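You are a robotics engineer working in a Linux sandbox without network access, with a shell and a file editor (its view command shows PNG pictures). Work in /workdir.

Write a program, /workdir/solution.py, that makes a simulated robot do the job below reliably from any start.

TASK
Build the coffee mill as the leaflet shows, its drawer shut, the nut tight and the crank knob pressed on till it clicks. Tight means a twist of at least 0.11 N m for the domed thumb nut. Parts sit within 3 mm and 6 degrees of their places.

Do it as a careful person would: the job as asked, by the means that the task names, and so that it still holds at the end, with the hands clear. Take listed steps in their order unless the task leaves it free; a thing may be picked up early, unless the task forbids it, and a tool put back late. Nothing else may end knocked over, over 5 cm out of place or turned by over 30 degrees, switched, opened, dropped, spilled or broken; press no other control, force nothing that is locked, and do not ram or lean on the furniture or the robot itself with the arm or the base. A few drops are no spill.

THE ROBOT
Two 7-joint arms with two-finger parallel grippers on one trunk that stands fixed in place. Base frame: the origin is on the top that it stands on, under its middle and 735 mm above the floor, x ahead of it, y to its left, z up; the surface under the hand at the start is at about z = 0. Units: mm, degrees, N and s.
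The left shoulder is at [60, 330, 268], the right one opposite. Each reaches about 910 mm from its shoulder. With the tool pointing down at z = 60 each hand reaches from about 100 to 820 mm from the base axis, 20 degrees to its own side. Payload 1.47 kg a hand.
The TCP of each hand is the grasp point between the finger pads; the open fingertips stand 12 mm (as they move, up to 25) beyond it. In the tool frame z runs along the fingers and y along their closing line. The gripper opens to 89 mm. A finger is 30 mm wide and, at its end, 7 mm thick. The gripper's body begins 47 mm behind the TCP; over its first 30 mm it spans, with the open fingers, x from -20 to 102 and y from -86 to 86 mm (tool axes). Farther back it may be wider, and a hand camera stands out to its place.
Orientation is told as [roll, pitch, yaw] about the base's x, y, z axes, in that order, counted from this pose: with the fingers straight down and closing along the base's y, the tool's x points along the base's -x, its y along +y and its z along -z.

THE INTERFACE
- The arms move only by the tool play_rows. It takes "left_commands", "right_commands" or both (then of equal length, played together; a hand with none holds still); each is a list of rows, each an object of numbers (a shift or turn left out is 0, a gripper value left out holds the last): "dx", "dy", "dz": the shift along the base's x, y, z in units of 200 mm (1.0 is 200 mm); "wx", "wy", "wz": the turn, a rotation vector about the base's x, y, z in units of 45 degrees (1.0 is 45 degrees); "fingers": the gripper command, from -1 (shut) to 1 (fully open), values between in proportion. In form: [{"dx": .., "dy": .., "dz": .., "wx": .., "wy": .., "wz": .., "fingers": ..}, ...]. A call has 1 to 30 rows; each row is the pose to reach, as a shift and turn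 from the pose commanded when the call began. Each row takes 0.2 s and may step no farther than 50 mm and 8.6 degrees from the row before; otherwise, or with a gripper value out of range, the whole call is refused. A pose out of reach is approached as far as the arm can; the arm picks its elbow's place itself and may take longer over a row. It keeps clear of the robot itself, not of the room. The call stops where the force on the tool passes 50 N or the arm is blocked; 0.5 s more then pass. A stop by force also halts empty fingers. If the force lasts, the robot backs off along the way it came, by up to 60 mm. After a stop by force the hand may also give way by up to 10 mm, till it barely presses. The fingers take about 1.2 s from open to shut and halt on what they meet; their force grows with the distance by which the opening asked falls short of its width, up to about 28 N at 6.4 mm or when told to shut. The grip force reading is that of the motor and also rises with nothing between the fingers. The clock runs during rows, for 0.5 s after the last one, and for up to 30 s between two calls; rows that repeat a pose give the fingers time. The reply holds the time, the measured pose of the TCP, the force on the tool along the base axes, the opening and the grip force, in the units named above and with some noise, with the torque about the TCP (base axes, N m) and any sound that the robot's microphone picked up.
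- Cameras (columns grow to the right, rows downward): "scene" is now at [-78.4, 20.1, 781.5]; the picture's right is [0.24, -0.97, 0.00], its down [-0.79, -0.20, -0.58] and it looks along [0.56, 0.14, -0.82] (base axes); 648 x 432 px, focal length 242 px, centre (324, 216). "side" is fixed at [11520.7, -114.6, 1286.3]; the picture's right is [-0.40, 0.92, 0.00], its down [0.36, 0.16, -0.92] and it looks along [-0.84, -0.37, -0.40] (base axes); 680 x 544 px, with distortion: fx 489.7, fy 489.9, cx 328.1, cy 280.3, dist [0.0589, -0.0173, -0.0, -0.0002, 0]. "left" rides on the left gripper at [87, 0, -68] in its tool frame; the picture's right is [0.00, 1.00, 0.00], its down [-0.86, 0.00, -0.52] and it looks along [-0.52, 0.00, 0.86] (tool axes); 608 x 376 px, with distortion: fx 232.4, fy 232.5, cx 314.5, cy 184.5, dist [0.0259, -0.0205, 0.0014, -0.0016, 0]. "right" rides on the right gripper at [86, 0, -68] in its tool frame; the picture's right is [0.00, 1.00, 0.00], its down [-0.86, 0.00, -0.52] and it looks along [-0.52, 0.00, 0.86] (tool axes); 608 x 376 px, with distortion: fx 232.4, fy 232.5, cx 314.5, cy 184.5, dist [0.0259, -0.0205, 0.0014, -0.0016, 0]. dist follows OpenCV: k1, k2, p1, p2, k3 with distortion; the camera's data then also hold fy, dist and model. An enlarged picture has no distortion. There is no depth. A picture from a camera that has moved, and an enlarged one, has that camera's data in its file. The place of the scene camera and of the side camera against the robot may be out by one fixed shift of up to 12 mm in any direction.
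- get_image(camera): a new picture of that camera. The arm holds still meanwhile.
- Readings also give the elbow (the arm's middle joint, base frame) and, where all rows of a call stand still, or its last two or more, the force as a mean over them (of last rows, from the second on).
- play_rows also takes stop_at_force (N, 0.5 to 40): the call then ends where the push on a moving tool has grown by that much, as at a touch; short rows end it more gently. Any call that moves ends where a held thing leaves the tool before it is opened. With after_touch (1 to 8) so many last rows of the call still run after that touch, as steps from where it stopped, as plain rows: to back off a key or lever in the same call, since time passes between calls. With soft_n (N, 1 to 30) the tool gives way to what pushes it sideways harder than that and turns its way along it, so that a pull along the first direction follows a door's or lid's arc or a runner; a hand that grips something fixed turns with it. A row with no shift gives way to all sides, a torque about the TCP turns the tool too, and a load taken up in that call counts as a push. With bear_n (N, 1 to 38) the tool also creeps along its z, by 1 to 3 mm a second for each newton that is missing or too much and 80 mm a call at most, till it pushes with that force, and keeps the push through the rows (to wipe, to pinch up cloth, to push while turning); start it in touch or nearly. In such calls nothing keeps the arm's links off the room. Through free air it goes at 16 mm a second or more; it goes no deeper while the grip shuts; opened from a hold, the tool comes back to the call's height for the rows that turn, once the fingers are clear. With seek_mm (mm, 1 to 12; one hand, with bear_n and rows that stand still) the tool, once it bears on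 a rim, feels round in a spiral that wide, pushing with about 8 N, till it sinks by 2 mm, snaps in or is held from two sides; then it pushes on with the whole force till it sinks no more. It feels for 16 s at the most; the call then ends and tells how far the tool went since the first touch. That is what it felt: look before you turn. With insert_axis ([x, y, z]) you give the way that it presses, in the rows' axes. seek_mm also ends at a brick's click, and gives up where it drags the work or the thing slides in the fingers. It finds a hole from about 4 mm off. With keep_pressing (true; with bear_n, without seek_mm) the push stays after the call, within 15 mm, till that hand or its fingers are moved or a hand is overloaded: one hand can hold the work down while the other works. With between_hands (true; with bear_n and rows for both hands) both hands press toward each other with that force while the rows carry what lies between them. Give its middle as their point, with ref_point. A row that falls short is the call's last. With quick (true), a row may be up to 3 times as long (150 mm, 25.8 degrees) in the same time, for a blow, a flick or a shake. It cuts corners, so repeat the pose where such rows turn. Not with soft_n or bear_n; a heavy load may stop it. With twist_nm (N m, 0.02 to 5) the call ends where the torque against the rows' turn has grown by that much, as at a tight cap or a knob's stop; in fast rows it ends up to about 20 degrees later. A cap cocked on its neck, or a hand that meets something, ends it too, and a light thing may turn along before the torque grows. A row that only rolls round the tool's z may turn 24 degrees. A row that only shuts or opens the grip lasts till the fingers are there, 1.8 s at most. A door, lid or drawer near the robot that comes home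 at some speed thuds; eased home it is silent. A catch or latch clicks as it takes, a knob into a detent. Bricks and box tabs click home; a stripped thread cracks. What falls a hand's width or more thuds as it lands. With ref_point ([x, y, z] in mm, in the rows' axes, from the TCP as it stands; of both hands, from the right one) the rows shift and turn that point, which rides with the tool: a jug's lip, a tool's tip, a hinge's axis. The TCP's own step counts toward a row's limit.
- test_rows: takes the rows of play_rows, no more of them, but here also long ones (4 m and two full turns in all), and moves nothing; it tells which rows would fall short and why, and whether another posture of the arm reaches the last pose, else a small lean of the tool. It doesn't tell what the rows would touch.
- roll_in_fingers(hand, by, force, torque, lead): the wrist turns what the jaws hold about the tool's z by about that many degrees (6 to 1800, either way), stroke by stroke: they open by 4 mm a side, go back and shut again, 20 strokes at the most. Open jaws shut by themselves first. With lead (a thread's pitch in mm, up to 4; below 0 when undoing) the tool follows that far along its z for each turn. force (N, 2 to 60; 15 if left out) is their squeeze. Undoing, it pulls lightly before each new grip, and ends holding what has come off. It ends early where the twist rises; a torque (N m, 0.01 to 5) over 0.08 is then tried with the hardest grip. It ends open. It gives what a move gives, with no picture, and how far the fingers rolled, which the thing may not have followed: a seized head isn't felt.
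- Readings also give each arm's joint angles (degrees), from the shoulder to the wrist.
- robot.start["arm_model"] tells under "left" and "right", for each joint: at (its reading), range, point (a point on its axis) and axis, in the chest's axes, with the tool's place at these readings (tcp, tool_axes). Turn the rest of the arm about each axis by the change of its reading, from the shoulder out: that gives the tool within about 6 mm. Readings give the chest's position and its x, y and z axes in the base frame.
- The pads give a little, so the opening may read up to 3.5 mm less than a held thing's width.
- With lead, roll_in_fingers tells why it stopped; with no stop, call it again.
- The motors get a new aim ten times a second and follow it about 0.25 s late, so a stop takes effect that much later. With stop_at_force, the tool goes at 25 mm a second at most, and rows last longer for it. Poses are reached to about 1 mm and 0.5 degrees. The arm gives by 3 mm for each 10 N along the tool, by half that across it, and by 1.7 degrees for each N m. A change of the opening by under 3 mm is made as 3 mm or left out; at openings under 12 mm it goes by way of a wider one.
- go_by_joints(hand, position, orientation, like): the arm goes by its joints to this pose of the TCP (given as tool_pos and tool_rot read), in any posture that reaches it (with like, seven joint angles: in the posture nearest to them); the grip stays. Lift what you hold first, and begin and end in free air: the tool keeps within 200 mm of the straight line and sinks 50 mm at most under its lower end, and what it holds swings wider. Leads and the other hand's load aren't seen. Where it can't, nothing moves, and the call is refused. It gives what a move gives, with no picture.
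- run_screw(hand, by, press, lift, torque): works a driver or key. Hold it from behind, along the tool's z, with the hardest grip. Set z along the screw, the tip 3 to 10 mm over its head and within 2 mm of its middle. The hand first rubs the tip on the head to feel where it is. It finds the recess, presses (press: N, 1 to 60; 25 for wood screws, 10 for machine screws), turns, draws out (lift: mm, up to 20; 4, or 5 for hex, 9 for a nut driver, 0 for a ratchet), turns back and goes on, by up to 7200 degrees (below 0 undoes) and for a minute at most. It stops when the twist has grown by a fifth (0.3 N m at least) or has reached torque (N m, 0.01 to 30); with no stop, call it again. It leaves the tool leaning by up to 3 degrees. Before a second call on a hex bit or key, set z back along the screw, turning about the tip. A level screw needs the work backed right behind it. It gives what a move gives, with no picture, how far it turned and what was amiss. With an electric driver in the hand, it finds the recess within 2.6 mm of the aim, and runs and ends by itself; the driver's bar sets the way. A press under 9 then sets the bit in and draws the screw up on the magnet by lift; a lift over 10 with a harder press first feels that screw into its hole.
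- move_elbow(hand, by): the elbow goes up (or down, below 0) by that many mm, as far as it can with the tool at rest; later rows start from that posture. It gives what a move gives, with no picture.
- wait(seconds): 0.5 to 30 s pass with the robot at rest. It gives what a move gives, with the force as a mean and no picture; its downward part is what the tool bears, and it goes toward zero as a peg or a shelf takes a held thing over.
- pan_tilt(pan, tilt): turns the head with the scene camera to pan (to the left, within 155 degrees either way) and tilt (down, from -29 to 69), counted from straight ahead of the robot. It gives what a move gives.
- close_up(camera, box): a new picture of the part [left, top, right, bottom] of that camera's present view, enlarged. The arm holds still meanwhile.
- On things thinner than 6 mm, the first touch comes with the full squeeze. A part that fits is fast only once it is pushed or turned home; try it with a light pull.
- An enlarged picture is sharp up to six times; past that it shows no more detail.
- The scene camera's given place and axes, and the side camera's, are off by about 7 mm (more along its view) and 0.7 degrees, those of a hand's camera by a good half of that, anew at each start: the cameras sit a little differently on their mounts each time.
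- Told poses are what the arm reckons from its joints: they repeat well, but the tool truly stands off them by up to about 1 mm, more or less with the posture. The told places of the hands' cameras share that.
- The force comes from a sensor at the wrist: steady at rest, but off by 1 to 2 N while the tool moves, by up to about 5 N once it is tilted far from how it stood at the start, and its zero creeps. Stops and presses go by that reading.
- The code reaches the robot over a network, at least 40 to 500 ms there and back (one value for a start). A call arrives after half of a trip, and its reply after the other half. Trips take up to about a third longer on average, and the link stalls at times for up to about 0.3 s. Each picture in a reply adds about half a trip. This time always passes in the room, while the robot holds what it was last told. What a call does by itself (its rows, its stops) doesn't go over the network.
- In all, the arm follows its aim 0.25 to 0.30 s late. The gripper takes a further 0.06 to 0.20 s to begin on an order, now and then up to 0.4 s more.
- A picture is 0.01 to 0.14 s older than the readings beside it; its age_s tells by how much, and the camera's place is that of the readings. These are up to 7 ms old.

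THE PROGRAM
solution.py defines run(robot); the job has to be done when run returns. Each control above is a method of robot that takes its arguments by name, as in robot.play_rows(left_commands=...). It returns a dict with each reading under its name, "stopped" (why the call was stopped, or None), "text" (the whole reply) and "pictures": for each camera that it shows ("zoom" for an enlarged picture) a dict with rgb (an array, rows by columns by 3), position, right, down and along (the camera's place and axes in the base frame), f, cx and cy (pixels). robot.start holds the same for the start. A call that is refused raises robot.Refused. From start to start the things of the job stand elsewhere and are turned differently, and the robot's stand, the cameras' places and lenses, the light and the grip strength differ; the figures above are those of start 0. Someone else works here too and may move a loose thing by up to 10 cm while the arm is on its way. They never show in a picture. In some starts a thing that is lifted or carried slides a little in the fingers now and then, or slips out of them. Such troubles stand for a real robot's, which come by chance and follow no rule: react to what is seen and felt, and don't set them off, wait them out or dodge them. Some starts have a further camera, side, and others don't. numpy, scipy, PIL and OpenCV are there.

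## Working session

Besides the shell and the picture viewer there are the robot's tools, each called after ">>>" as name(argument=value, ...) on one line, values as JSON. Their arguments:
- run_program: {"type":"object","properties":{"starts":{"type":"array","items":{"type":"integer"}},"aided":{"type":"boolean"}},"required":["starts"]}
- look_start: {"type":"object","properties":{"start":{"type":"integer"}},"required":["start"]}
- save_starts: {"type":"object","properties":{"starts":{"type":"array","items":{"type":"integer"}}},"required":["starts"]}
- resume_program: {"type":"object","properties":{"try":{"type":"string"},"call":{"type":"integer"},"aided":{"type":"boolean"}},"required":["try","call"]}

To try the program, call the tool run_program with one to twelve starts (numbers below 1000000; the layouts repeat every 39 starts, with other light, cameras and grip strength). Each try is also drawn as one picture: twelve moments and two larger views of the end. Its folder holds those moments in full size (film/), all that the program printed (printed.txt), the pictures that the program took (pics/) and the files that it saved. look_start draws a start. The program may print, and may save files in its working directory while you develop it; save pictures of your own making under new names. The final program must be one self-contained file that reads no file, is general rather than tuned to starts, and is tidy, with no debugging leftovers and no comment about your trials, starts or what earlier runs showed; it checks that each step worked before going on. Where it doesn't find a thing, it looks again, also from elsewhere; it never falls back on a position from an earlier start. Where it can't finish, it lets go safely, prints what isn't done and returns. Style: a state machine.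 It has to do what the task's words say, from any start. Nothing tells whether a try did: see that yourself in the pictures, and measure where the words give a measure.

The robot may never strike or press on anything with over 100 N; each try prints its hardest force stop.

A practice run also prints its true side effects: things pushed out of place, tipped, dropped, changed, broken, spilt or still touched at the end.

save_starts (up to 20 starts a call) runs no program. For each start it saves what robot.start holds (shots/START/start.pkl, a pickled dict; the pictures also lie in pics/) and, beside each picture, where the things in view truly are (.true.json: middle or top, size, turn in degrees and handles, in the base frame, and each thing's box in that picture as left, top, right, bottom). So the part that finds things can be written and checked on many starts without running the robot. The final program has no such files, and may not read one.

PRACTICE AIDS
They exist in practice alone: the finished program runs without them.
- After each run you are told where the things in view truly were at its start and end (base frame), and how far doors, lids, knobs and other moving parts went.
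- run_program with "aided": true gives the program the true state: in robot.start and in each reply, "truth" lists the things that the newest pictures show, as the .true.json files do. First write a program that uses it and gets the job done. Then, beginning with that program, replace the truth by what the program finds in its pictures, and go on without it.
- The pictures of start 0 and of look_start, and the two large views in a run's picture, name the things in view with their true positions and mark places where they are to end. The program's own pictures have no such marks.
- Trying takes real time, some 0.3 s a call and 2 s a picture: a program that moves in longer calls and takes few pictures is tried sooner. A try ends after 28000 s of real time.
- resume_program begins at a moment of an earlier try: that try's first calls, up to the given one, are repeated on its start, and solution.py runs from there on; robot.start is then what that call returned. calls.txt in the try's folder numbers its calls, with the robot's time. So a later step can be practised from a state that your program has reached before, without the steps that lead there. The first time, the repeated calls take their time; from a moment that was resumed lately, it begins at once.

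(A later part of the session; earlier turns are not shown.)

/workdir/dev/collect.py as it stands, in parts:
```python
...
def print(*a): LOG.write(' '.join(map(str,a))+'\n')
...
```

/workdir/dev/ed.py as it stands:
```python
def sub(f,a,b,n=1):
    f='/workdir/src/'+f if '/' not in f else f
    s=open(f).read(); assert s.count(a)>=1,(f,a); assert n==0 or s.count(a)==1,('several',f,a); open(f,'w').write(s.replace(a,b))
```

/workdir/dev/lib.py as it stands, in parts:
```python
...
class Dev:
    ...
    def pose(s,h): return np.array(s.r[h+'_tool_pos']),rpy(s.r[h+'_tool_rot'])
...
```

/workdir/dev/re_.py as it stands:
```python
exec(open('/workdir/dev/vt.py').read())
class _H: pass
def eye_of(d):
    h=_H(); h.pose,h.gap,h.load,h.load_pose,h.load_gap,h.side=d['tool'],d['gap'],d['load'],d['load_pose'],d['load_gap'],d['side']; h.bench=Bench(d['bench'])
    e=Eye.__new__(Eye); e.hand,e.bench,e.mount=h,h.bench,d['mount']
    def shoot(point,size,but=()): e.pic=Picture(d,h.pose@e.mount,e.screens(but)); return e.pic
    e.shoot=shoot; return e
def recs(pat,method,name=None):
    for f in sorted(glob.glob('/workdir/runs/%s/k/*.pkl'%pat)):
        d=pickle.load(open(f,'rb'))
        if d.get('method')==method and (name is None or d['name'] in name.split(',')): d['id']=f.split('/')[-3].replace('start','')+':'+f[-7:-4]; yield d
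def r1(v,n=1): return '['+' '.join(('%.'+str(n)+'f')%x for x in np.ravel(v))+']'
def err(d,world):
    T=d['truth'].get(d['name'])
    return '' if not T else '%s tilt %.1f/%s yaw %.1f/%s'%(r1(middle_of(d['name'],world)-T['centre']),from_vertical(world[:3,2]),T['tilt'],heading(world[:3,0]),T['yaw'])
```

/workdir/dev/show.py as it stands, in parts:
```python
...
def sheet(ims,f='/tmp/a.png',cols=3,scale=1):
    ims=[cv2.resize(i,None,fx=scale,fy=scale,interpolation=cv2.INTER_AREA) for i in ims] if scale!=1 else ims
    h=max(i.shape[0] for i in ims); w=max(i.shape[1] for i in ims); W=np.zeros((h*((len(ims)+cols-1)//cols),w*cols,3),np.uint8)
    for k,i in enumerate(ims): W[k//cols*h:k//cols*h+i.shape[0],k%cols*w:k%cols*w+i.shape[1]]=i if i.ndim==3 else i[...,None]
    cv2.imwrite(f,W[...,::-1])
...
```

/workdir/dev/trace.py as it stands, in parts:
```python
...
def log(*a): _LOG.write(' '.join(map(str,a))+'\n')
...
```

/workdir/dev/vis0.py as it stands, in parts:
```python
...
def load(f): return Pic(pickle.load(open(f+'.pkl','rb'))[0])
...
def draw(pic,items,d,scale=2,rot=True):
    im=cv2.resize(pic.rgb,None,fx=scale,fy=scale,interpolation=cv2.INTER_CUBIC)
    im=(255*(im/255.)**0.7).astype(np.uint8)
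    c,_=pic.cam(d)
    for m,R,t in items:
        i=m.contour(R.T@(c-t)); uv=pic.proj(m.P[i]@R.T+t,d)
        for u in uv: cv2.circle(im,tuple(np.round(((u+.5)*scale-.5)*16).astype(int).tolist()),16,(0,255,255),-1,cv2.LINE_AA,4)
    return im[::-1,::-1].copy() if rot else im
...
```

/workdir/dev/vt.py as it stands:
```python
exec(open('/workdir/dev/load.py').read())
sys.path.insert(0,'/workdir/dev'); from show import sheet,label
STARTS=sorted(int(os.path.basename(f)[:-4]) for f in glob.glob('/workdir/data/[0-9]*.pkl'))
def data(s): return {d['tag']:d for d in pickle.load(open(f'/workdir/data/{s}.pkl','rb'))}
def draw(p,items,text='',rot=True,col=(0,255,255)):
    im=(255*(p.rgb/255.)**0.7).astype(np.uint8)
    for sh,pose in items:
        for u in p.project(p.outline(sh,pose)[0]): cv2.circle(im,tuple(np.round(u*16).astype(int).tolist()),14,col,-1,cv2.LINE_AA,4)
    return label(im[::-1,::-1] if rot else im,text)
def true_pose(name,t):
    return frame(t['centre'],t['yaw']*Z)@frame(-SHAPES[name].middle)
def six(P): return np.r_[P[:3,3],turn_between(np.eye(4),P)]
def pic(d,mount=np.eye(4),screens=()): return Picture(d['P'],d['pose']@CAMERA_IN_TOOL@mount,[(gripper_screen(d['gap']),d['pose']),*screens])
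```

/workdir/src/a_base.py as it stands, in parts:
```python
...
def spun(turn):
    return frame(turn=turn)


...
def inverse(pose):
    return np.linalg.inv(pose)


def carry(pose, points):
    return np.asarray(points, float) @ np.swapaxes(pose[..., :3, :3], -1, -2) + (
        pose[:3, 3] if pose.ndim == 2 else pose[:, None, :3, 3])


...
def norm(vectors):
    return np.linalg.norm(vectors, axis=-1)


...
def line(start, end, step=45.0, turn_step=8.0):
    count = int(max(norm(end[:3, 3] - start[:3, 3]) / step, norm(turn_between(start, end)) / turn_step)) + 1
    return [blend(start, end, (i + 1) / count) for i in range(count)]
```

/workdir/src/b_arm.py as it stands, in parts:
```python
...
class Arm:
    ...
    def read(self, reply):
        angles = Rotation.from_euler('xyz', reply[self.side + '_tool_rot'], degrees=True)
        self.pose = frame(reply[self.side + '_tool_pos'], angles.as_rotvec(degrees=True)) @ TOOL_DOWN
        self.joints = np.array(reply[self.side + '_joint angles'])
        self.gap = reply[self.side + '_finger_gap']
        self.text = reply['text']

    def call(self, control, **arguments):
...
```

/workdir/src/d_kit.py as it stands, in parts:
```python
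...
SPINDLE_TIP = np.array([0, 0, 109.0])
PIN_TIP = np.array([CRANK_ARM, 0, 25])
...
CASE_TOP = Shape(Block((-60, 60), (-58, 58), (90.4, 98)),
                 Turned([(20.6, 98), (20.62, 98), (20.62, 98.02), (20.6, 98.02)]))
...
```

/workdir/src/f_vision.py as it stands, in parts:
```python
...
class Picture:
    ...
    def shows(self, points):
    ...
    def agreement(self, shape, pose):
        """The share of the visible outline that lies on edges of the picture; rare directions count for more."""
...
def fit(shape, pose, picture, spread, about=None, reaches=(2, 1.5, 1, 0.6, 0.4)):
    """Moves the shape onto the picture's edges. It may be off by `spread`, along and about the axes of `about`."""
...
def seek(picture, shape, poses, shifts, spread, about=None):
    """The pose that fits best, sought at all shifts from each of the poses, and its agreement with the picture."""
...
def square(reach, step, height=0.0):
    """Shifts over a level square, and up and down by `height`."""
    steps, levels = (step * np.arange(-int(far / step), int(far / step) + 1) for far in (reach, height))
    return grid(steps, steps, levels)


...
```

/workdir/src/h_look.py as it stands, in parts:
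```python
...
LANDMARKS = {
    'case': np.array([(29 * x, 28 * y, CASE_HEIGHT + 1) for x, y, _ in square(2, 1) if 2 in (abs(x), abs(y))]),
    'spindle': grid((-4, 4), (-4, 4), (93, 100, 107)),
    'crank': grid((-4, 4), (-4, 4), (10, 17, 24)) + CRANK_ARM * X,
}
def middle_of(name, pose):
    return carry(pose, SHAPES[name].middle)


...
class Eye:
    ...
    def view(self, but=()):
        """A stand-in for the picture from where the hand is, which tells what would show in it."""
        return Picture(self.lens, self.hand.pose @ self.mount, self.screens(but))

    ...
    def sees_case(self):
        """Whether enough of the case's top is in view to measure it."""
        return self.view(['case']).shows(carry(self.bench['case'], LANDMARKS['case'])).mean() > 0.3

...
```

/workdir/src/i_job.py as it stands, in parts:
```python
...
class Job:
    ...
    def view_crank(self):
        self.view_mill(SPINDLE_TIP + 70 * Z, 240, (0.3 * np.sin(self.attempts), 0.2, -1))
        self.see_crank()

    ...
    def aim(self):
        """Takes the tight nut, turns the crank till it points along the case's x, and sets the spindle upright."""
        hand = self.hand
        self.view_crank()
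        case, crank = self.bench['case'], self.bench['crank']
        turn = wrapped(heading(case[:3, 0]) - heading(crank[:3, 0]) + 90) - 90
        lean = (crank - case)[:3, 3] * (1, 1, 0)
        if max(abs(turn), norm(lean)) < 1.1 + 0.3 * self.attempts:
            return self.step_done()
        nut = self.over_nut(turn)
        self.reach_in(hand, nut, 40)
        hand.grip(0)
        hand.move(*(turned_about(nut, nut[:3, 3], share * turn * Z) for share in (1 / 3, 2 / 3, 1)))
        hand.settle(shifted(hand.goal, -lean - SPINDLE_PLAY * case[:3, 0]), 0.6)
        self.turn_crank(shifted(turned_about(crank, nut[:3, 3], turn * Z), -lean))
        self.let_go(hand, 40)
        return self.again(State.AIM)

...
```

View /tmp/a.png

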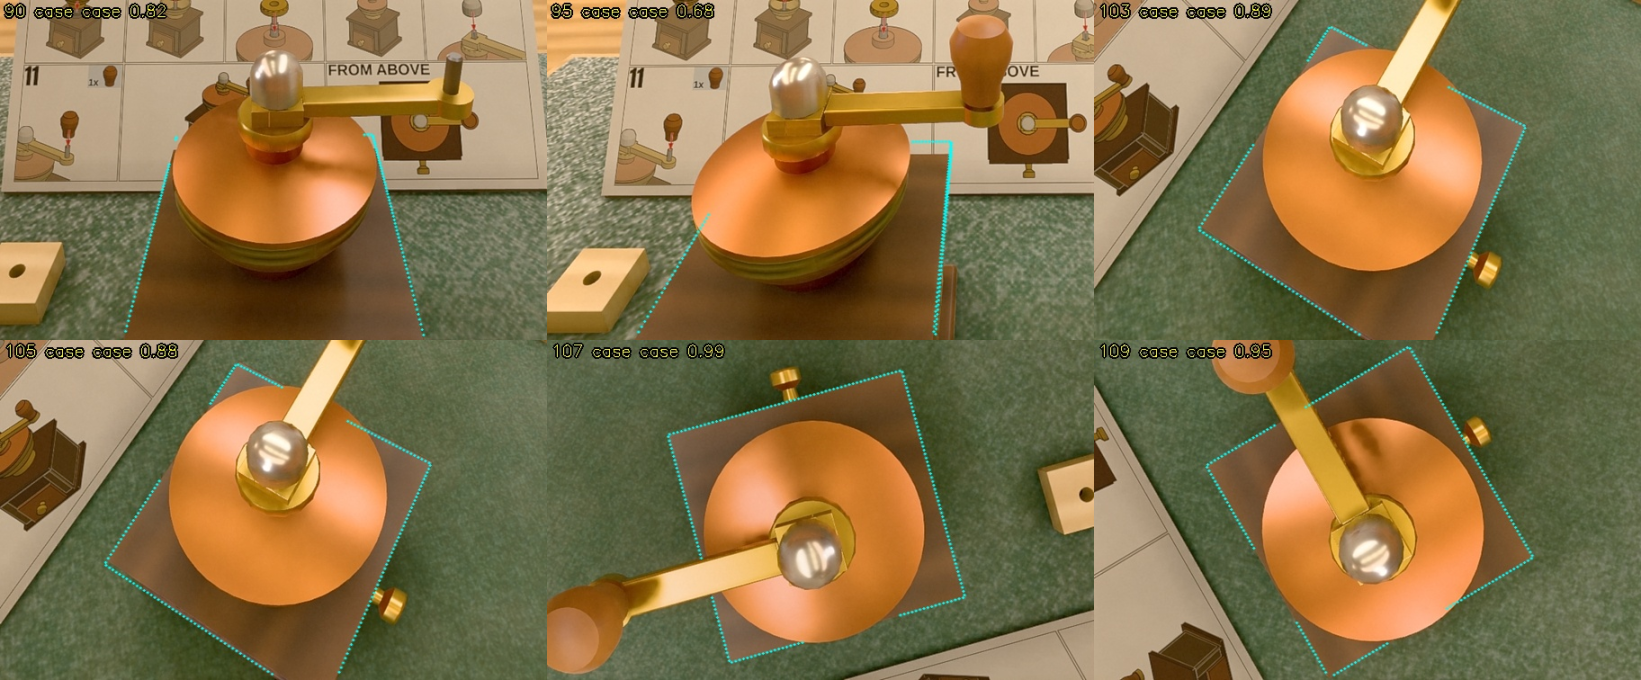

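```bash
cd /workdir && cat dev/load.py; cat > /tmp/t.py <<'EOF'
exec(open('/workdir/dev/re_.py').read())
rows=[]
for d in recs('052_*','case'):
    if 'case' not in d['truth'] or d['args'][0]!=8: continue
    e=eye_of(d); s=d['id'].split('_')[1].split(':')[0]
    e.lens=pickle.load(open(f'/workdir/runs/052_start{s}/start.pkl','rb'))['pictures'][d['side']] if not rows or rows[-1][0].split(':')[0]!=d['id'].split(':')[0] else lens
    lens=e.lens
    sh=e.view(['case']).shows(carry(e.bench['case'],LANDMARKS['case']))
    er=middle_of('case',d['out'][0])-d['truth']['case']['centre']
    L=LANDMARKS['case']; sides=[sh[(L[:,1]<-50)].sum(),sh[(L[:,1]>50)].sum(),sh[(L[:,0]<-50)].sum(),sh[(L[:,0]>50)].sum()]
    rows.append((d['id'],sh.mean(),sides,d['load'],norm(er[:2]),d['out'][1]))
import collections
g=collections.defaultdict(list)
for r in rows: g[(round(r[1],2),bool(r[3]))].append(r[4])
for k in sorted(g): print(k,len(g[k]),'med %.1f max %.1f'%(np.median(g[k]),max(g[k])))
for r in rows:
    if r[4]>2.2 or r[1]<0.45 and r[3] in('drawer','spindle','ring burr','hopper'): print(r[0],'%.2f'%r[1],[int(x) for x in r[2]],r[3],'%.1f %.2f'%r[4:])
EOF
python3 /tmp/t.py
```

```text
import glob,sys,pickle,time,os,json
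for _f in sorted(glob.glob('/workdir/src/*.py')): exec(compile(open(_f).read(),_f,'exec'))
np.set_printoptions(suppress=True,precision=2,linewidth=200)
TRUE={'grounds drawer':'drawer','mill spindle':'spindle','cone burr':'cone','ring burr':'ring burr','bean hopper':'hopper','copper hopper lid':'lid','setting ring':'setting ring','mill crank':'crank','domed thumb nut':'nut','wooden crank knob':'knob','coffee mill leaflet':'easel','inlaid mill case':'case','coffee mill board':'board'}
def start_truth(s):
    T={}
    for f in sorted(glob.glob(f'/workdir/shots/{s%39}/pics/*.true.json')):
        for t in json.load(open(f))['things']:
            if t['name'] in TRUE: T.setdefault(TRUE[t['name']],t)
    return T
(np.float64(0.31), False) 2 med 3.5 max 4.1
(np.float64(0.31), True) 5 med 1.9 max 2.5
(np.float64(0.38), False) 20 med 1.2 max 7.7
(np.float64(0.38), True) 5 med 0.8 max 1.2
(np.float64(0.44), False) 22 med 1.2 max 8.9
(np.float64(0.44), True) 8 med 0.9 max 1.2
(np.float64(0.5), True) 19 med 0.8 max 1.6
(np.float64(0.56), True) 4 med 0.5 max 0.9
(np.float64(0.62), False) 6 med 0.4 max 1.8
(np.float64(0.62), True) 2 med 0.6 max 0.9
(np.float64(0.69), False) 45 med 0.7 max 1.4
(np.float64(0.69), True) 7 med 0.4 max 0.6
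(np.float64(0.75), False) 26 med 1.0 max 3.5
(np.float64(0.75), True) 5 med 0.6 max 1.3
(np.float64(0.81), False) 24 med 0.5 max 1.4
(np.float64(0.81), True) 2 med 0.4 max 0.5
(np.float64(0.88), False) 24 med 0.8 max 1.5
(np.float64(0.88), True) 7 med 0.8 max 1.1
(np.float64(0.94), False) 38 med 0.5 max 1.3
(np.float64(0.94), True) 10 med 0.4 max 0.6
(np.float64(1.0), False) 24 med 0.4 max 1.8
(np.float64(1.0), True) 39 med 0.7 max 1.4
052_500:091 0.38 [0, 1, 4, 2] None 3.0 0.90
052_503:089 0.31 [0, 1, 4, 1] None 4.1 0.82
052_506:167 0.31 [1, 3, 1, 2] knob 2.5 0.91
052_509:109 0.44 [0, 1, 4, 3] None 4.4 0.52
052_509:114 0.38 [0, 1, 4, 2] None 2.6 0.77
052_512:087 0.38 [0, 1, 4, 2] None 2.4 0.86
052_515:086 0.44 [0, 1, 3, 4] None 2.4 0.89
052_515:090 0.44 [0, 1, 3, 4] None 8.9 0.82
052_515:095 0.38 [0, 1, 2, 4] None 7.7 0.68
052_515:103 0.75 [5, 3, 5, 3] None 2.7 0.89
052_515:105 0.75 [5, 3, 5, 3] None 3.0 0.88
052_518:091 0.31 [0, 1, 4, 1] None 2.8 0.90
052_521:090 0.38 [0, 1, 2, 4] None 3.9 0.76
052_521:098 0.75 [5, 3, 5, 3] None 3.1 0.79
052_521:100 0.75 [5, 3, 5, 3] None 3.5 0.77
052_527:082 0.75 [5, 3, 5, 3] None 2.6 0.82
052_530:122 0.38 [0, 0, 3, 3] None 4.2 0.50
052_530:153 0.44 [0, 1, 4, 3] None 3.1 0.87
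```

```bash
cd /workdir && cat > /tmp/t.py <<'EOF'
exec(open('/workdir/dev/re_.py').read())
ims=[]
for s,n in ((515,103),(521,98),(527,82),(503,102),(509,124),(515,107)):
    d=pickle.load(open(f'/workdir/runs/052_start{s}/k/{n:03d}.pkl','rb'))
    if d.get('method')!='case': print(s,n,d.get('method')); continue
    e=eye_of(d); p=e.shoot(0,0,['case']); pose=e.bench['case']; T=d['truth']['case']
    poses=[pose@spun(y*Z) for y in np.arange(-4,5,2)]
    for zs in (1.5,0.3,0.05):
        P,a=seek(p,CASE_TOP,poses,square(8,1.2),(3,3,zs,.05,.05,3)); print(s,n,zs,middle_of('case',P)-T['centre'],'%.2f'%a)
    P0=true_pose('case',T); P=fit(CASE_TOP,P0,p,(3,3,1.5,.05,.05,3),reaches=(1,.6,.4)); print('  from truth',middle_of('case',P)-T['centre'],'%.2f'%p.agreement(CASE_TOP,P),'eye',carry(inverse(P0),p.pose[:3,3]))
    if len(ims)<4: ims+=[draw(p,[(CASE_TOP,P0)],'truth'),draw(p,[(CASE_TOP,d['out'][0])],'found')]
sheet(ims,2,'/tmp/a.png') if 'path' in sheet.__code__.co_varnames else print(sheet.__code__.co_varnames)
EOF
cat dev/show.py; python3 /tmp/t.py
```

```text
import sys,pickle,cv2,numpy as np,re
def sheet(ims,f='/tmp/a.png',cols=3,scale=1):
    ims=[cv2.resize(i,None,fx=scale,fy=scale,interpolation=cv2.INTER_AREA) for i in ims] if scale!=1 else ims
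    h=max(i.shape[0] for i in ims); w=max(i.shape[1] for i in ims); W=np.zeros((h*((len(ims)+cols-1)//cols),w*cols,3),np.uint8)
    for k,i in enumerate(ims): W[k//cols*h:k//cols*h+i.shape[0],k%cols*w:k%cols*w+i.shape[1]]=i if i.ndim==3 else i[...,None]
    cv2.imwrite(f,W[...,::-1])
def label(im,t):
    im=np.ascontiguousarray(im).copy(); cv2.putText(im,t,(4,18),0,.6,(0,0,0),3); cv2.putText(im,t,(4,18),0,.6,(255,255,0),1); return im
if __name__=='__main__':
    pat,cols,scale=sys.argv[1],int(sys.argv[2]),float(sys.argv[3])
    sheet([label(d['P']['rgb'][::-1,::-1] if d['tag']!='scene' else d['P']['rgb'],f"{s} {d['tag']}") for s in sys.argv[4:] for d in pickle.load(open(f'/workdir/data/{s}.pkl','rb')) if re.search(pat,d['tag'])],cols=cols,scale=scale)
515 103 1.5 [2.7  0.02 1.15] 0.89
515 103 0.3 [2.72 0.03 0.3 ] 0.90
515 103 0.05 [2.74 0.03 0.02] 0.89
  from truth [ 1.45  0.03 -0.66] 0.78 eye [-59.66 -36.47 407.44]
521 98 1.5 [ 2.99  0.78 -0.11] 0.79
521 98 0.3 [ 2.99  0.78 -0.03] 0.79
521 98 0.05 [2.99 0.78 0.01] 0.79
  from truth [ 1.5   0.78 -0.06] 0.79 eye [-64.24 -36.59 412.96]
527 82 1.5 [2.14 1.5  1.58] 0.82
527 82 0.3 [0.78 1.47 0.16] 0.77
527 82 0.05 [0.71 1.47 0.01] 0.79
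  from truth [0.78 1.47 0.31] 0.77 eye [-58.26 -39.79 406.13]
503 102 crank
509 124 1.5 [-0.22 -0.45 -0.09] 0.96
509 124 0.3 [-0.23 -0.46 -0.03] 0.96
509 124 0.05 [-0.23 -0.47  0.01] 0.96
  from truth [-0.22 -0.45 -0.09] 0.96 eye [-77.74 -45.35 399.82]
515 107 1.5 [ 0.18 -1.3   0.1 ] 0.99
515 107 0.3 [ 0.17 -1.3   0.05] 0.99
515 107 0.05 [ 0.17 -1.31  0.01] 0.99
  from truth [ 0.18 -1.3   0.1 ] 0.99 eye [-19.54 -51.49 412.16]
('ims', 'f', 'cols', 'scale', 'i', 'h', 'w', 'W', 'k')
```

```bash
cd /workdir && cat > /tmp/e.py <<'EOF'
exec(open('/workdir/dev/ed.py').read())
sub('h_look.py', "LANDMARKS['case'])).mean() > 0.3", "LANDMARKS['case'])).mean() > 0.45")
sub('i_job.py', "(0.3 * np.sin(self.attempts), 0.2, -1))", "(0.1 * np.sin(self.attempts), 0.15, -1))")
sub('i_job.py', """        lean = (crank - case)[:3, 3] * (1, 1, 0)
        if max(abs(turn), norm(lean)) < 1.1 + 0.3 * self.attempts:
""", """        lean, miss = ((carry(crank, point) - carry(case, point)) * (1, 1, 0) for point in (SPINDLE_TIP, PIN_TIP))
        if max(norm(lean), norm(miss)) < 1.3 + 0.2 * self.attempts:
""")
EOF
python3 /tmp/e.py; sed -n '/^PLAN/,/Done: put in the drawer/p' runs/052_start527/log.txt | awk '/Done: put in/{print; exit} {print}' | grep -v 'play1 \|play5 ' | cut -c1-175
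```

```text
PLAN None call 24 t34 real 263 cpu 43
  plan left drawer final tilt 0>-0 lift 48 w 59 79 [] at [598 314 53] to [555 233 65]
PICK drawer call 24 t34 real 275 cpu 45
    26 l go_b t69 [598.3 314.3 117.9] [0 0 146] F [-0.1 0.1 0.1] g 78.8 
  P7 loose drawer 0.73 [579.2 326.5 9.2] y-124.5 t0.1  | err [0.3 0.2 -0.0] true y-125.0 t0 0.8s
    30 l play14f t75 [596.8 314.7 53.5] [0 0 146] F [-0.1 0.1 0.0] g 78.8 
    33 l play5f t80 [596.7 314.5 73.5] [0 0 146] F [0.0 0.1 -0.9] g 58.8 
ALIGN drawer call 33 t80 real 322 cpu 46
    34 l go_b t82 [586.0 296.3 173.4] [0 0 139] F [0.1 0.2 -1.0] g 58.8 
    35 l go_b t84 [480.1 195.6 184.7] [0 -0 90] F [0.6 -0.1 -0.7] g 58.8 
  P8 load drawer 0.70 [480.4 216.8 140.9] y-179.7 t0.1 moved [-0.1 -0.1 -0.5] [-0.1 0.2 0.0] | err [-0.3 0.6 0.5] true y-180.0 t0 2.2s
  P9 case case 0.89 [554.9 153.1 9.0] y-179.7 t0.0  | err [-0.1 0.4 0.0] true y-180.0 t0 0.6s
    40 l go_b t91 [543.7 275.0 184.4] [-0 -0 90] F [-0.2 0.0 -1.0] g 58.8 
    41 l play2 t92 [553.8 298.3 164.3] [-0 -0 90] F [-0.1 0.0 -0.8] g 58.8 
    42 l go_b t94 [554.6 298.8 64.6] [-0 -0 90] F [-0.2 -0.2 -0.9] g 58.8 
INSERT drawer call 42 t94 real 347 cpu 50
    43 l play4f t96 [554.4 283.0 64.7] [-0 -0 90] F [0.2 0.1 -1.0] g 58.8 
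    45 l play25f t99 [554.2 276.8 64.5] [-0 -0 90] F [-0.3 0.9 0.1] g 58.8 TOUCH
    46 l play23f t100 [554.2 276.9 64.3] [-0 -0 90] F [-0.1 1.5 -1.0] g 58.8 TOUCH
    49 l play23f t104 [554.1 279.0 65.2] [-0 -0 90] F [0.0 0.4 -0.6] g 58.8 TOUCH
    52 l play24f t108 [554.1 276.9 63.8] [-0 -0 90] F [0.0 0.9 -0.6] g 58.8 TOUCH
    53 l play23f t109 [554.1 276.9 63.8] [-0 -0 90] F [0.2 1.1 -0.9] g 58.8 TOUCH
    56 l play23f t113 [553.3 278.4 64.2] [-0 -0 90] F [0.1 0.0 -0.4] g 58.8 TOUCH
    59 l play24f t117 [555.1 276.6 65.2] [-0 -0 90] F [0.1 0.7 -0.4] g 58.8 TOUCH
    60 l play23f t118 [555.0 276.5 65.2] [-0 -0 90] F [0.1 1.1 -0.8] g 58.8 TOUCH
    63 l play23f t122 [553.9 276.3 67.2] [-0 -0 90] F [-0.3 0.7 -0.5] g 58.8 TOUCH
    66 l play23f t126 [553.9 278.3 62.5] [-0 -0 90] F [-0.3 0.2 -0.2] g 58.8 TOUCH
    69 l play24f t130 [552.8 278.3 65.7] [-0 -0 90] F [-0.1 0.9 -0.3] g 58.8 TOUCH
    72 l play24f t133 [555.0 277.4 63.1] [-0 -0 90] F [0.2 0.0 -0.8] g 58.8 TOUCH
    75 l play24f t138 [555.2 276.2 66.0] [-0 -0 90] F [-0.4 0.9 -0.7] g 58.8 TOUCH
    78 l play23f t141 [552.7 277.7 63.4] [-0 -0 90] F [-0.2 0.8 -0.4] g 58.8 TOUCH
    81 l play24f t145 [553.7 278.0 68.1] [-0 -0 90] F [-0.2 0.8 -0.6] g 58.8 TOUCH
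    84 l play24f t149 [554.1 276.0 61.7] [-0 -0 90] F [0.1 0.8 -1.0] g 58.8 TOUCH
    85 l play22f t150 [554.1 276.0 61.7] [-0 -0 90] F [-0.1 1.1 -0.8] g 58.8 TOUCH
    88 l play23f t154 [551.5 277.5 64.2] [-0 -0 90] F [-0.2 -0.1 -0.7] g 58.8 TOUCH
    91 l play24f t158 [555.2 277.4 64.5] [-0 -0 90] F [-0.2 0.5 -0.6] g 58.8 TOUCH
    94 l play24f t162 [552.0 277.3 66.9] [0 0 90] F [-0.3 0.3 -0.6] g 58.8 TOUCH
    97 l play24f t166 [554.5 275.1 67.3] [0 -0 90] F [-0.3 1.0 -0.2] g 58.8 TOUCH
    98 l play22f t168 [554.5 275.0 67.3] [0 -0 90] F [0.0 1.2 -0.7] g 58.8 TOUCH
## INSERT: the drawer caught 91 mm before its place
RECOVER drawer call 99 t168 real 471 cpu 51
ALIGN drawer call 100 t169 real 473 cpu 51
    101 l go_b t172 [554.6 298.5 163.6] [0 0 90] F [0.0 -0.3 -0.9] g 58.8 
    102 l play3 t173 [531.0 252.3 183.8] [0 -0 90] F [-0.1 -0.2 -0.8] g 58.8 
    103 l go_b t175 [480.6 194.4 184.7] [0 0 90] F [-0.2 0.2 -0.7] g 58.8 
  P10 load drawer 0.58 [480.6 216.2 140.0] y-179.6 t1.5 moved [-0.1 -0.2 1.7] [0.0 -1.7 -0.0] | err [-0.1 -0.7 0.8] true y-180.0 t2 2.1s
  P11 case case 0.83 [555.0 151.4 9.0] y-179.4 t0.0  | err [-0.0 -0.4 0.0] true y-180.0 t0 0.7s
    108 l go_b t182 [543.9 272.8 184.3] [0 1 90] F [-0.2 -0.1 -0.8] g 58.8 
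    109 l play2 t183 [553.0 297.2 165.5] [-0 2 90] F [-0.5 0.2 -0.6] g 58.8 
    110 l go_b t185 [553.1 298.0 66.8] [-0 2 90] F [-0.5 0.2 -0.4] g 58.8 
INSERT drawer call 110 t185 real 513 cpu 55
    111 l play4f t186 [553.4 281.4 66.4] [-0 2 90] F [-0.4 0.0 -0.9] g 58.8 
    113 l play25f t190 [553.3 275.2 66.8] [-0 2 90] F [-0.1 1.1 -0.5] g 58.8 TOUCH
    114 l play23f t191 [553.3 275.2 66.8] [-0 2 90] F [0.1 1.2 -0.8] g 58.8 TOUCH
    117 l play23f t195 [553.8 275.2 67.3] [-0 2 90] F [-0.6 1.0 -0.3] g 58.8 TOUCH
    120 l play23f t199 [553.6 275.3 65.7] [-0 2 90] F [-0.2 0.6 -0.4] g 58.8 TOUCH
    123 l play23f t203 [553.3 275.0 66.5] [-0 1 90] F [-0.2 0.4 -0.2] g 58.8 TOUCH
    126 l play23f t207 [554.8 275.3 66.8] [-0 2 90] F [-0.3 1.1 -0.6] g 58.8 TOUCH
    129 l play23f t211 [554.4 274.9 68.5] [0 1 90] F [-0.2 0.4 -0.3] g 58.8 TOUCH
    132 l play23f t214 [553.8 275.2 65.4] [0 1 90] F [0.4 1.2 0.2] g 58.8 TOUCH
    135 l play23f t218 [553.0 278.0 67.6] [0 1 90] F [-0.1 0.9 -0.5] g 58.8 TOUCH
    138 l play25f t222 [555.7 277.9 64.9] [-0 1 91] F [0.0 1.1 -0.1] g 58.8 TOUCH
    141 l play25f t226 [555.2 277.8 67.6] [0 1 91] F [-0.2 1.1 -0.2] g 58.8 TOUCH
    144 l play25f t230 [553.0 275.4 65.7] [0 2 91] F [0.1 1.1 -0.5] g 58.8 TOUCH
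    145 l play23f t232 [553.2 275.3 65.7] [0 2 91] F [0.0 1.1 -0.7] g 58.8 TOUCH
    148 l play23f t236 [554.3 275.1 68.8] [0 2 91] F [-0.1 1.1 -0.8] g 58.8 TOUCH
    151 l play23f t240 [554.2 277.7 64.2] [0 2 91] F [0.7 0.7 0.6] g 58.8 TOUCH
    154 l play24f t244 [551.8 277.6 65.2] [0 2 91] F [0.0 0.6 -0.2] g 58.8 TOUCH
    157 l play24f t248 [556.0 277.4 65.5] [0 2 91] F [0.0 0.4 -0.4] g 58.8 TOUCH
    160 l play24f t252 [552.5 277.2 68.0] [0 2 91] F [0.0 0.4 -0.6] g 58.8 TOUCH
    163 l play24f t256 [555.9 276.8 68.7] [0 2 91] F [0.6 1.0 -0.1] g 58.8 TOUCH
## INSERT: the drawer caught 94 mm before its place
RECOVER drawer call 164 t256 real 627 cpu 56
ALIGN drawer call 165 t257 real 628 cpu 56
    166 l go_b t259 [553.0 297.7 165.9] [0 2 91] F [0.0 0.1 -0.7] g 58.8 
    167 l play3 t260 [542.9 244.4 185.7] [0 2 91] F [0.3 0.1 -0.4] g 58.8 
    168 l play3 t261 [519.0 195.4 185.9] [0 2 91] F [0.2 0.1 -0.6] g 58.8 
  P12 load drawer 0.55 [519.3 217.5 137.8] y-179.4 t2.6 moved [-0.2 0.1 4.1] [0.0 -2.7 0.0] | err [-0.3 0.2 0.9] true y-179.0 t4 2.1s
  P13 case case 0.87 [555.1 150.4 9.0] y-179.8 t0.0  | err [0.1 -0.4 0.0] true y-180.0 t0 0.6s
    173 l go_b t267 [551.2 275.1 185.7] [0 4 90] F [-0.6 -0.5 -0.8] g 58.8 
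    174 l play2 t268 [554.1 298.2 169.5] [0 4 90] F [0.0 0.0 -0.7] g 58.8 
    175 l go_b t270 [554.6 297.6 69.7] [0 4 90] F [0.0 0.3 -0.8] g 58.8 
INSERT drawer call 175 t270 real 656 cpu 59
    176 l play4f t271 [554.3 282.1 69.5] [0 4 90] F [-0.1 0.2 -0.5] g 58.8 
    178 l play25f t274 [554.2 276.9 69.8] [0 4 90] F [-0.3 1.1 -0.5] g 58.8 TOUCH
    179 l play24f t275 [554.1 276.8 69.9] [0 4 90] F [-0.1 1.2 -0.4] g 58.8 TOUCH
    182 l play24f t283 [554.7 230.5 71.0] [0 4 90] F [-0.2 0.2 -0.5] g 58.8 
    184 l play3 t286 [554.3 235.8 136.7] [0 4 90] F [-0.4 0.3 0.2] g 79.2 
CHECK drawer call 184 t286 real 678 cpu 59
    185 l go_b t287 [554.4 236.5 195.1] [1 5 97] F [0.3 0.2 -0.2] g 79.2 
    186 l go_b t291 [554.4 252.2 194.0] [-0 -20 -90] F [0.2 0.2 -0.1] g 79.2 
  P14 case case 0.97 [554.8 150.4 9.0] y-179.7 t0.0  | err [-0.2 -0.4 0.0] true y-180.0 t0 0.5s
  P15 seated drawer 0.83 [554.5 251.3 18.1] y179.9 t2.6  | err [-0.3 0.2 1.3] true y-180.0 t3 0.5s
## Done: put in the drawer
```

```bash
cd /workdir && sed -n '/Done: put on the ring burr/,/Done: put on the hopper/p' runs/052_start509/log.txt | grep -v '^    \|^CHOOSE\|^RECOVER' | cut -c1-190
```

```text
## Done: put on the ring burr
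PLAN ring burr call 196 t443 real 1080 cpu 152
  plan right hopper final tilt -20>-20 lift 0.0 w 5.5 25.5 [] at [703 -131 67] to [538 -159 165]
PICK hopper call 196 t443 real 1085 cpu 156
  P42 loose hopper 0.98 [692.6 -175.7 9.0] y-2.1 t0.0  | err [-0.4 -0.7 -0.0] true y72.0 t0 0.6s
ALIGN hopper call 206 t470 real 1108 cpu 157
  P43 load hopper 0.55 [460.1 -255.6 206.7] y19.3 t6.5 moved [-9.1 -1.4 9.0] [-2.1 -6.6 1.7] | err [0.5 -0.1 -0.5] true y80.0 t2 2.0s
## ALIGN: the hopper is not seen well in the fingers
ALIGN hopper call 210 t474 real 1120 cpu 160
  P44 load hopper 0.56 [460.4 -255.2 207.0] y17.8 t6.2 moved [-7.8 -1.5 9.0] [-2.4 -6.5 3.2] | err [0.7 0.2 -0.1] true y80.0 t2 2.1s
## ALIGN: the hopper is not seen well in the fingers
ALIGN hopper call 213 t479 real 1131 cpu 163
  P45 load hopper 0.56 [460.9 -254.5 207.7] y16.9 t5.7 moved [-6.9 -2.3 8.8] [-3.0 -6.1 3.9] | err [1.1 1.0 0.6] true y80.0 t2 2.2s
## ALIGN: the hopper is not seen well in the fingers
SET_ASIDE hopper call 216 t484 real 1142 cpu 165
REVIEW hopper call 221 t504 real 1167 cpu 166
  P46 loose setting ring 1.00 [405.5 -235.1 9.0] y-2.8 t0.1  | err [0.5 0.9 0.1] true y110.0 t0 0.6s
  P47 loose knob 0.98 [648.9 -292.5 17.5] y-166.7 t77.4  | err [2.2 0.6 0.3] true y-76.0 t77 0.7s
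PLAN hopper call 226 t508 real 1181 cpu 167
LOCATE hopper call 226 t508 real 1181 cpu 167
  P48 candidates hopper 1.00 [452 -327 31] t0 0.65 [452 -327 31] t180 0.47 [434 -333 42] t60 0.43 [521 -192 140] t60 true [452.0, -328.0, 31.0] 0
  P49 loose hopper 1.00 [452.7 -327.2 8.8] y-0.2 t0.1  | err [0.7 0.8 -0.2] true y-49.0 t0 0.7s
  P50 loose hopper 0.35 [450.0 -326.1 53.0] y179.5 t180.0  | err [-2.0 1.9 0.0] true y-49.0 t0 0.7s
  P51 loose hopper 0.43 [416.6 -342.7 30.6] y23.2 t59.9  | err [-17.9 -7.2 10.6] true y-49.0 t0 0.7s
  P52 loose hopper 0.46 [522.1 -208.2 128.6] y89.5 t59.8  | err [70.2 138.8 108.7] true y-49.0 t0 0.7s
  P53 loose hopper 0.10 [299.5 -468.9 64.0] y-89.6 t103.9  | err [-152.4 -119.6 27.7] true y-49.0 t0 1.4s
  P55 loose hopper 0.95 [452.4 -327.9 8.8] y1.1 t0.1  | err [0.3 0.1 -0.2] true y-49.0 t0 0.6s
  P56 loose hopper 0.96 [452.2 -328.0 8.9] y2.1 t0.0  | err [0.2 0.0 -0.1] true y-49.0 t0 0.6s
  P57 loose hopper 0.58 [476.9 -311.8 30.6] y-145.4 t59.7  | err [9.3 5.4 10.7] true y-49.0 t0 0.7s
PLAN hopper call 248 t554 real 1313 cpu 199
  plan right hopper final tilt -20>-20 lift 0.0 w 5.5 25.5 [] at [485 -360 67] to [562 -246 165]
PICK hopper call 248 t554 real 1319 cpu 204
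  P58 loose hopper 0.99 [451.5 -327.6 9.1] y3.7 t0.1  | err [-0.5 0.4 0.1] true y-49.0 t0 0.7s
ALIGN hopper call 257 t592 real 1348 cpu 205
  P59 load hopper 0.91 [474.1 -187.4 218.9] y-19.6 t2.1 moved [0.6 1.2 -0.1] [2.9 0.4 -2.0] | err [-0.7 -0.2 0.8] true y-71.0 t2 2.1s
  P60 case case 1.00 [544.8 -203.0 9.0] y-0.0 t0.0  | err [-0.2 -0.3 0.0] true y0.0 t0 0.6s
INSERT hopper call 264 t604 real 1375 cpu 208
CHECK hopper call 269 t616 real 1395 cpu 208
  P61 case case 0.97 [545.3 -203.4 9.0] y-0.1 t0.0  | err [0.3 -0.6 0.0] true y0.0 t0 0.6s
  P62 seated hopper 0.81 [545.9 -203.4 107.2] y0.2 t0.3  | err [0.9 -0.3 0.2] true y-74.0 t0 0.6s
## Done: put on the hopper
```

```bash
cd /workdir && cat > /tmp/pecks.py <<'EOF'
import re,glob,sys,collections
res=collections.defaultdict(list)
for d in sorted(f for p in sys.argv[1:] for f in glob.glob('/workdir/runs/%s*/log.txt'%p)):
    for m in re.finditer(r'^INSERT ([a-z ]+) call.*\n((?:    .*\n)+)',open(d).read(),re.M):
        res[m[1]].append(len(re.findall(r' play5 ',m[2])))
for k,v in res.items(): print(k,len(v),sorted(collections.Counter(v).items()))
EOF
python3 /tmp/pecks.py 052; echo; python3 /tmp/pecks.py 03[6-9] 04
```

```text
drawer 14 [(1, 7), (2, 2), (3, 1), (4, 1), (5, 1), (17, 2)]
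spindle 12 [(1, 11), (2, 1)]
cone 12 [(1, 11), (2, 1)]
ring burr 12 [(1, 9), (2, 3)]
hopper 12 [(1, 10), (2, 2)]
lid 12 [(1, 12)]
setting ring 12 [(1, 11), (2, 1)]
crank 12 [(1, 11), (3, 1)]
nut 12 [(1, 12)]
knob 12 [(1, 12)]

drawer 52 [(1, 25), (2, 3), (3, 9), (4, 2), (5, 3), (6, 2), (8, 1), (9, 1), (12, 2), (17, 4)]
spindle 47 [(1, 46), (6, 1)]
cone 47 [(1, 46), (2, 1)]
ring burr 45 [(1, 40), (2, 4), (16, 1)]
hopper 45 [(1, 41), (2, 2), (16, 1), (17, 1)]
lid 42 [(1, 42)]
setting ring 41 [(1, 39), (2, 2)]
crank 43 [(1, 37), (2, 2), (3, 1), (4, 1), (12, 1), (22, 1)]
nut 39 [(1, 39)]
knob 42 [(1, 33), (2, 3), (3, 2), (5, 1), (16, 1), (17, 2)]
```

```bash
cd /workdir && cat > /tmp/dr.py <<'EOF'
import re,glob,sys,numpy as np
import cv2
pts=[]
for d in sorted(f for p in sys.argv[1:] for f in glob.glob('/workdir/runs/%s*/log.txt'%p)):
    t=open(d).read()
    for m in re.finditer(r'case case [\d.]+ \[([-\d. ]+)\] y([-\d.]+).*\n(?:    .*\n)*INSERT drawer call.*\n((?:    .*\n)+)',t):
        C=np.array(m[1].split(),float); a=np.radians(float(m[2])); R=np.array([[np.cos(a),np.sin(a),0],[-np.sin(a),np.cos(a),0],[0,0,1]])
        pk=re.findall(r' ([lr]) play5 t\d+ \[([-\d. ]+)\] \[([-\d ]+)\].*\n((?:.*play\d+f .*\n)+)',m[3]); first=None
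        for side,p,rot,rest in pk:
            end=np.array(re.findall(r'\[([-\d. ]+)\] \[',rest)[-1].split(),float); P=R@(np.array(p.split(),float)-C); E=R@(end-C)
            if first is None: first=P
            pts.append((side=='l',P[0],P[2]-first[2],E[1]-first[1],len(pk)))
pts=np.array(pts); im=np.full((700,1400,3),255,np.uint8)
for k in (0,1):
    for i in range(-3,4): cv2.line(im,(350+700*k+90*i,0),(350+700*k+90*i,700),(200,200,200) if i else (0,0,0)); cv2.line(im,(0,350+90*i),(1400,350+90*i),(200,200,200) if i else (0,0,0))
for l,x,z,dy,n in pts:
    cv2.circle(im,(int(350+700*l+90*x),int(350-90*z+np.random.uniform(-6,6))),5,(0,160,0) if dy>20 else (0,0,255) if dy>6 else (255,0,0),-1 if dy>20 else 1)
cv2.imwrite('/tmp/a.png',im)
for l in (0,1):
    for lo in np.arange(-1.4,1.4,0.4):
        s=pts[(pts[:,0]==l)&(pts[:,1]>=lo)&(pts[:,1]<lo+.4)&(abs(pts[:,2])<1.5)]; print('lr'[1-l],'%.1f'%(lo+.2),(s[:,3]>20).sum(),len(s))
EOF
python3 /tmp/dr.py 03 04 052
```

```text
r -1.2 0 10
r -0.8 6 26
r -0.4 11 40
r 0.0 16 37
r 0.4 15 36
r 0.8 0 16
r 1.2 0 13
l -1.2 0 3
l -0.8 0 7
l -0.4 1 9
l 0.0 7 20
l 0.4 10 20
l 0.8 5 11
l 1.2 0 11
```

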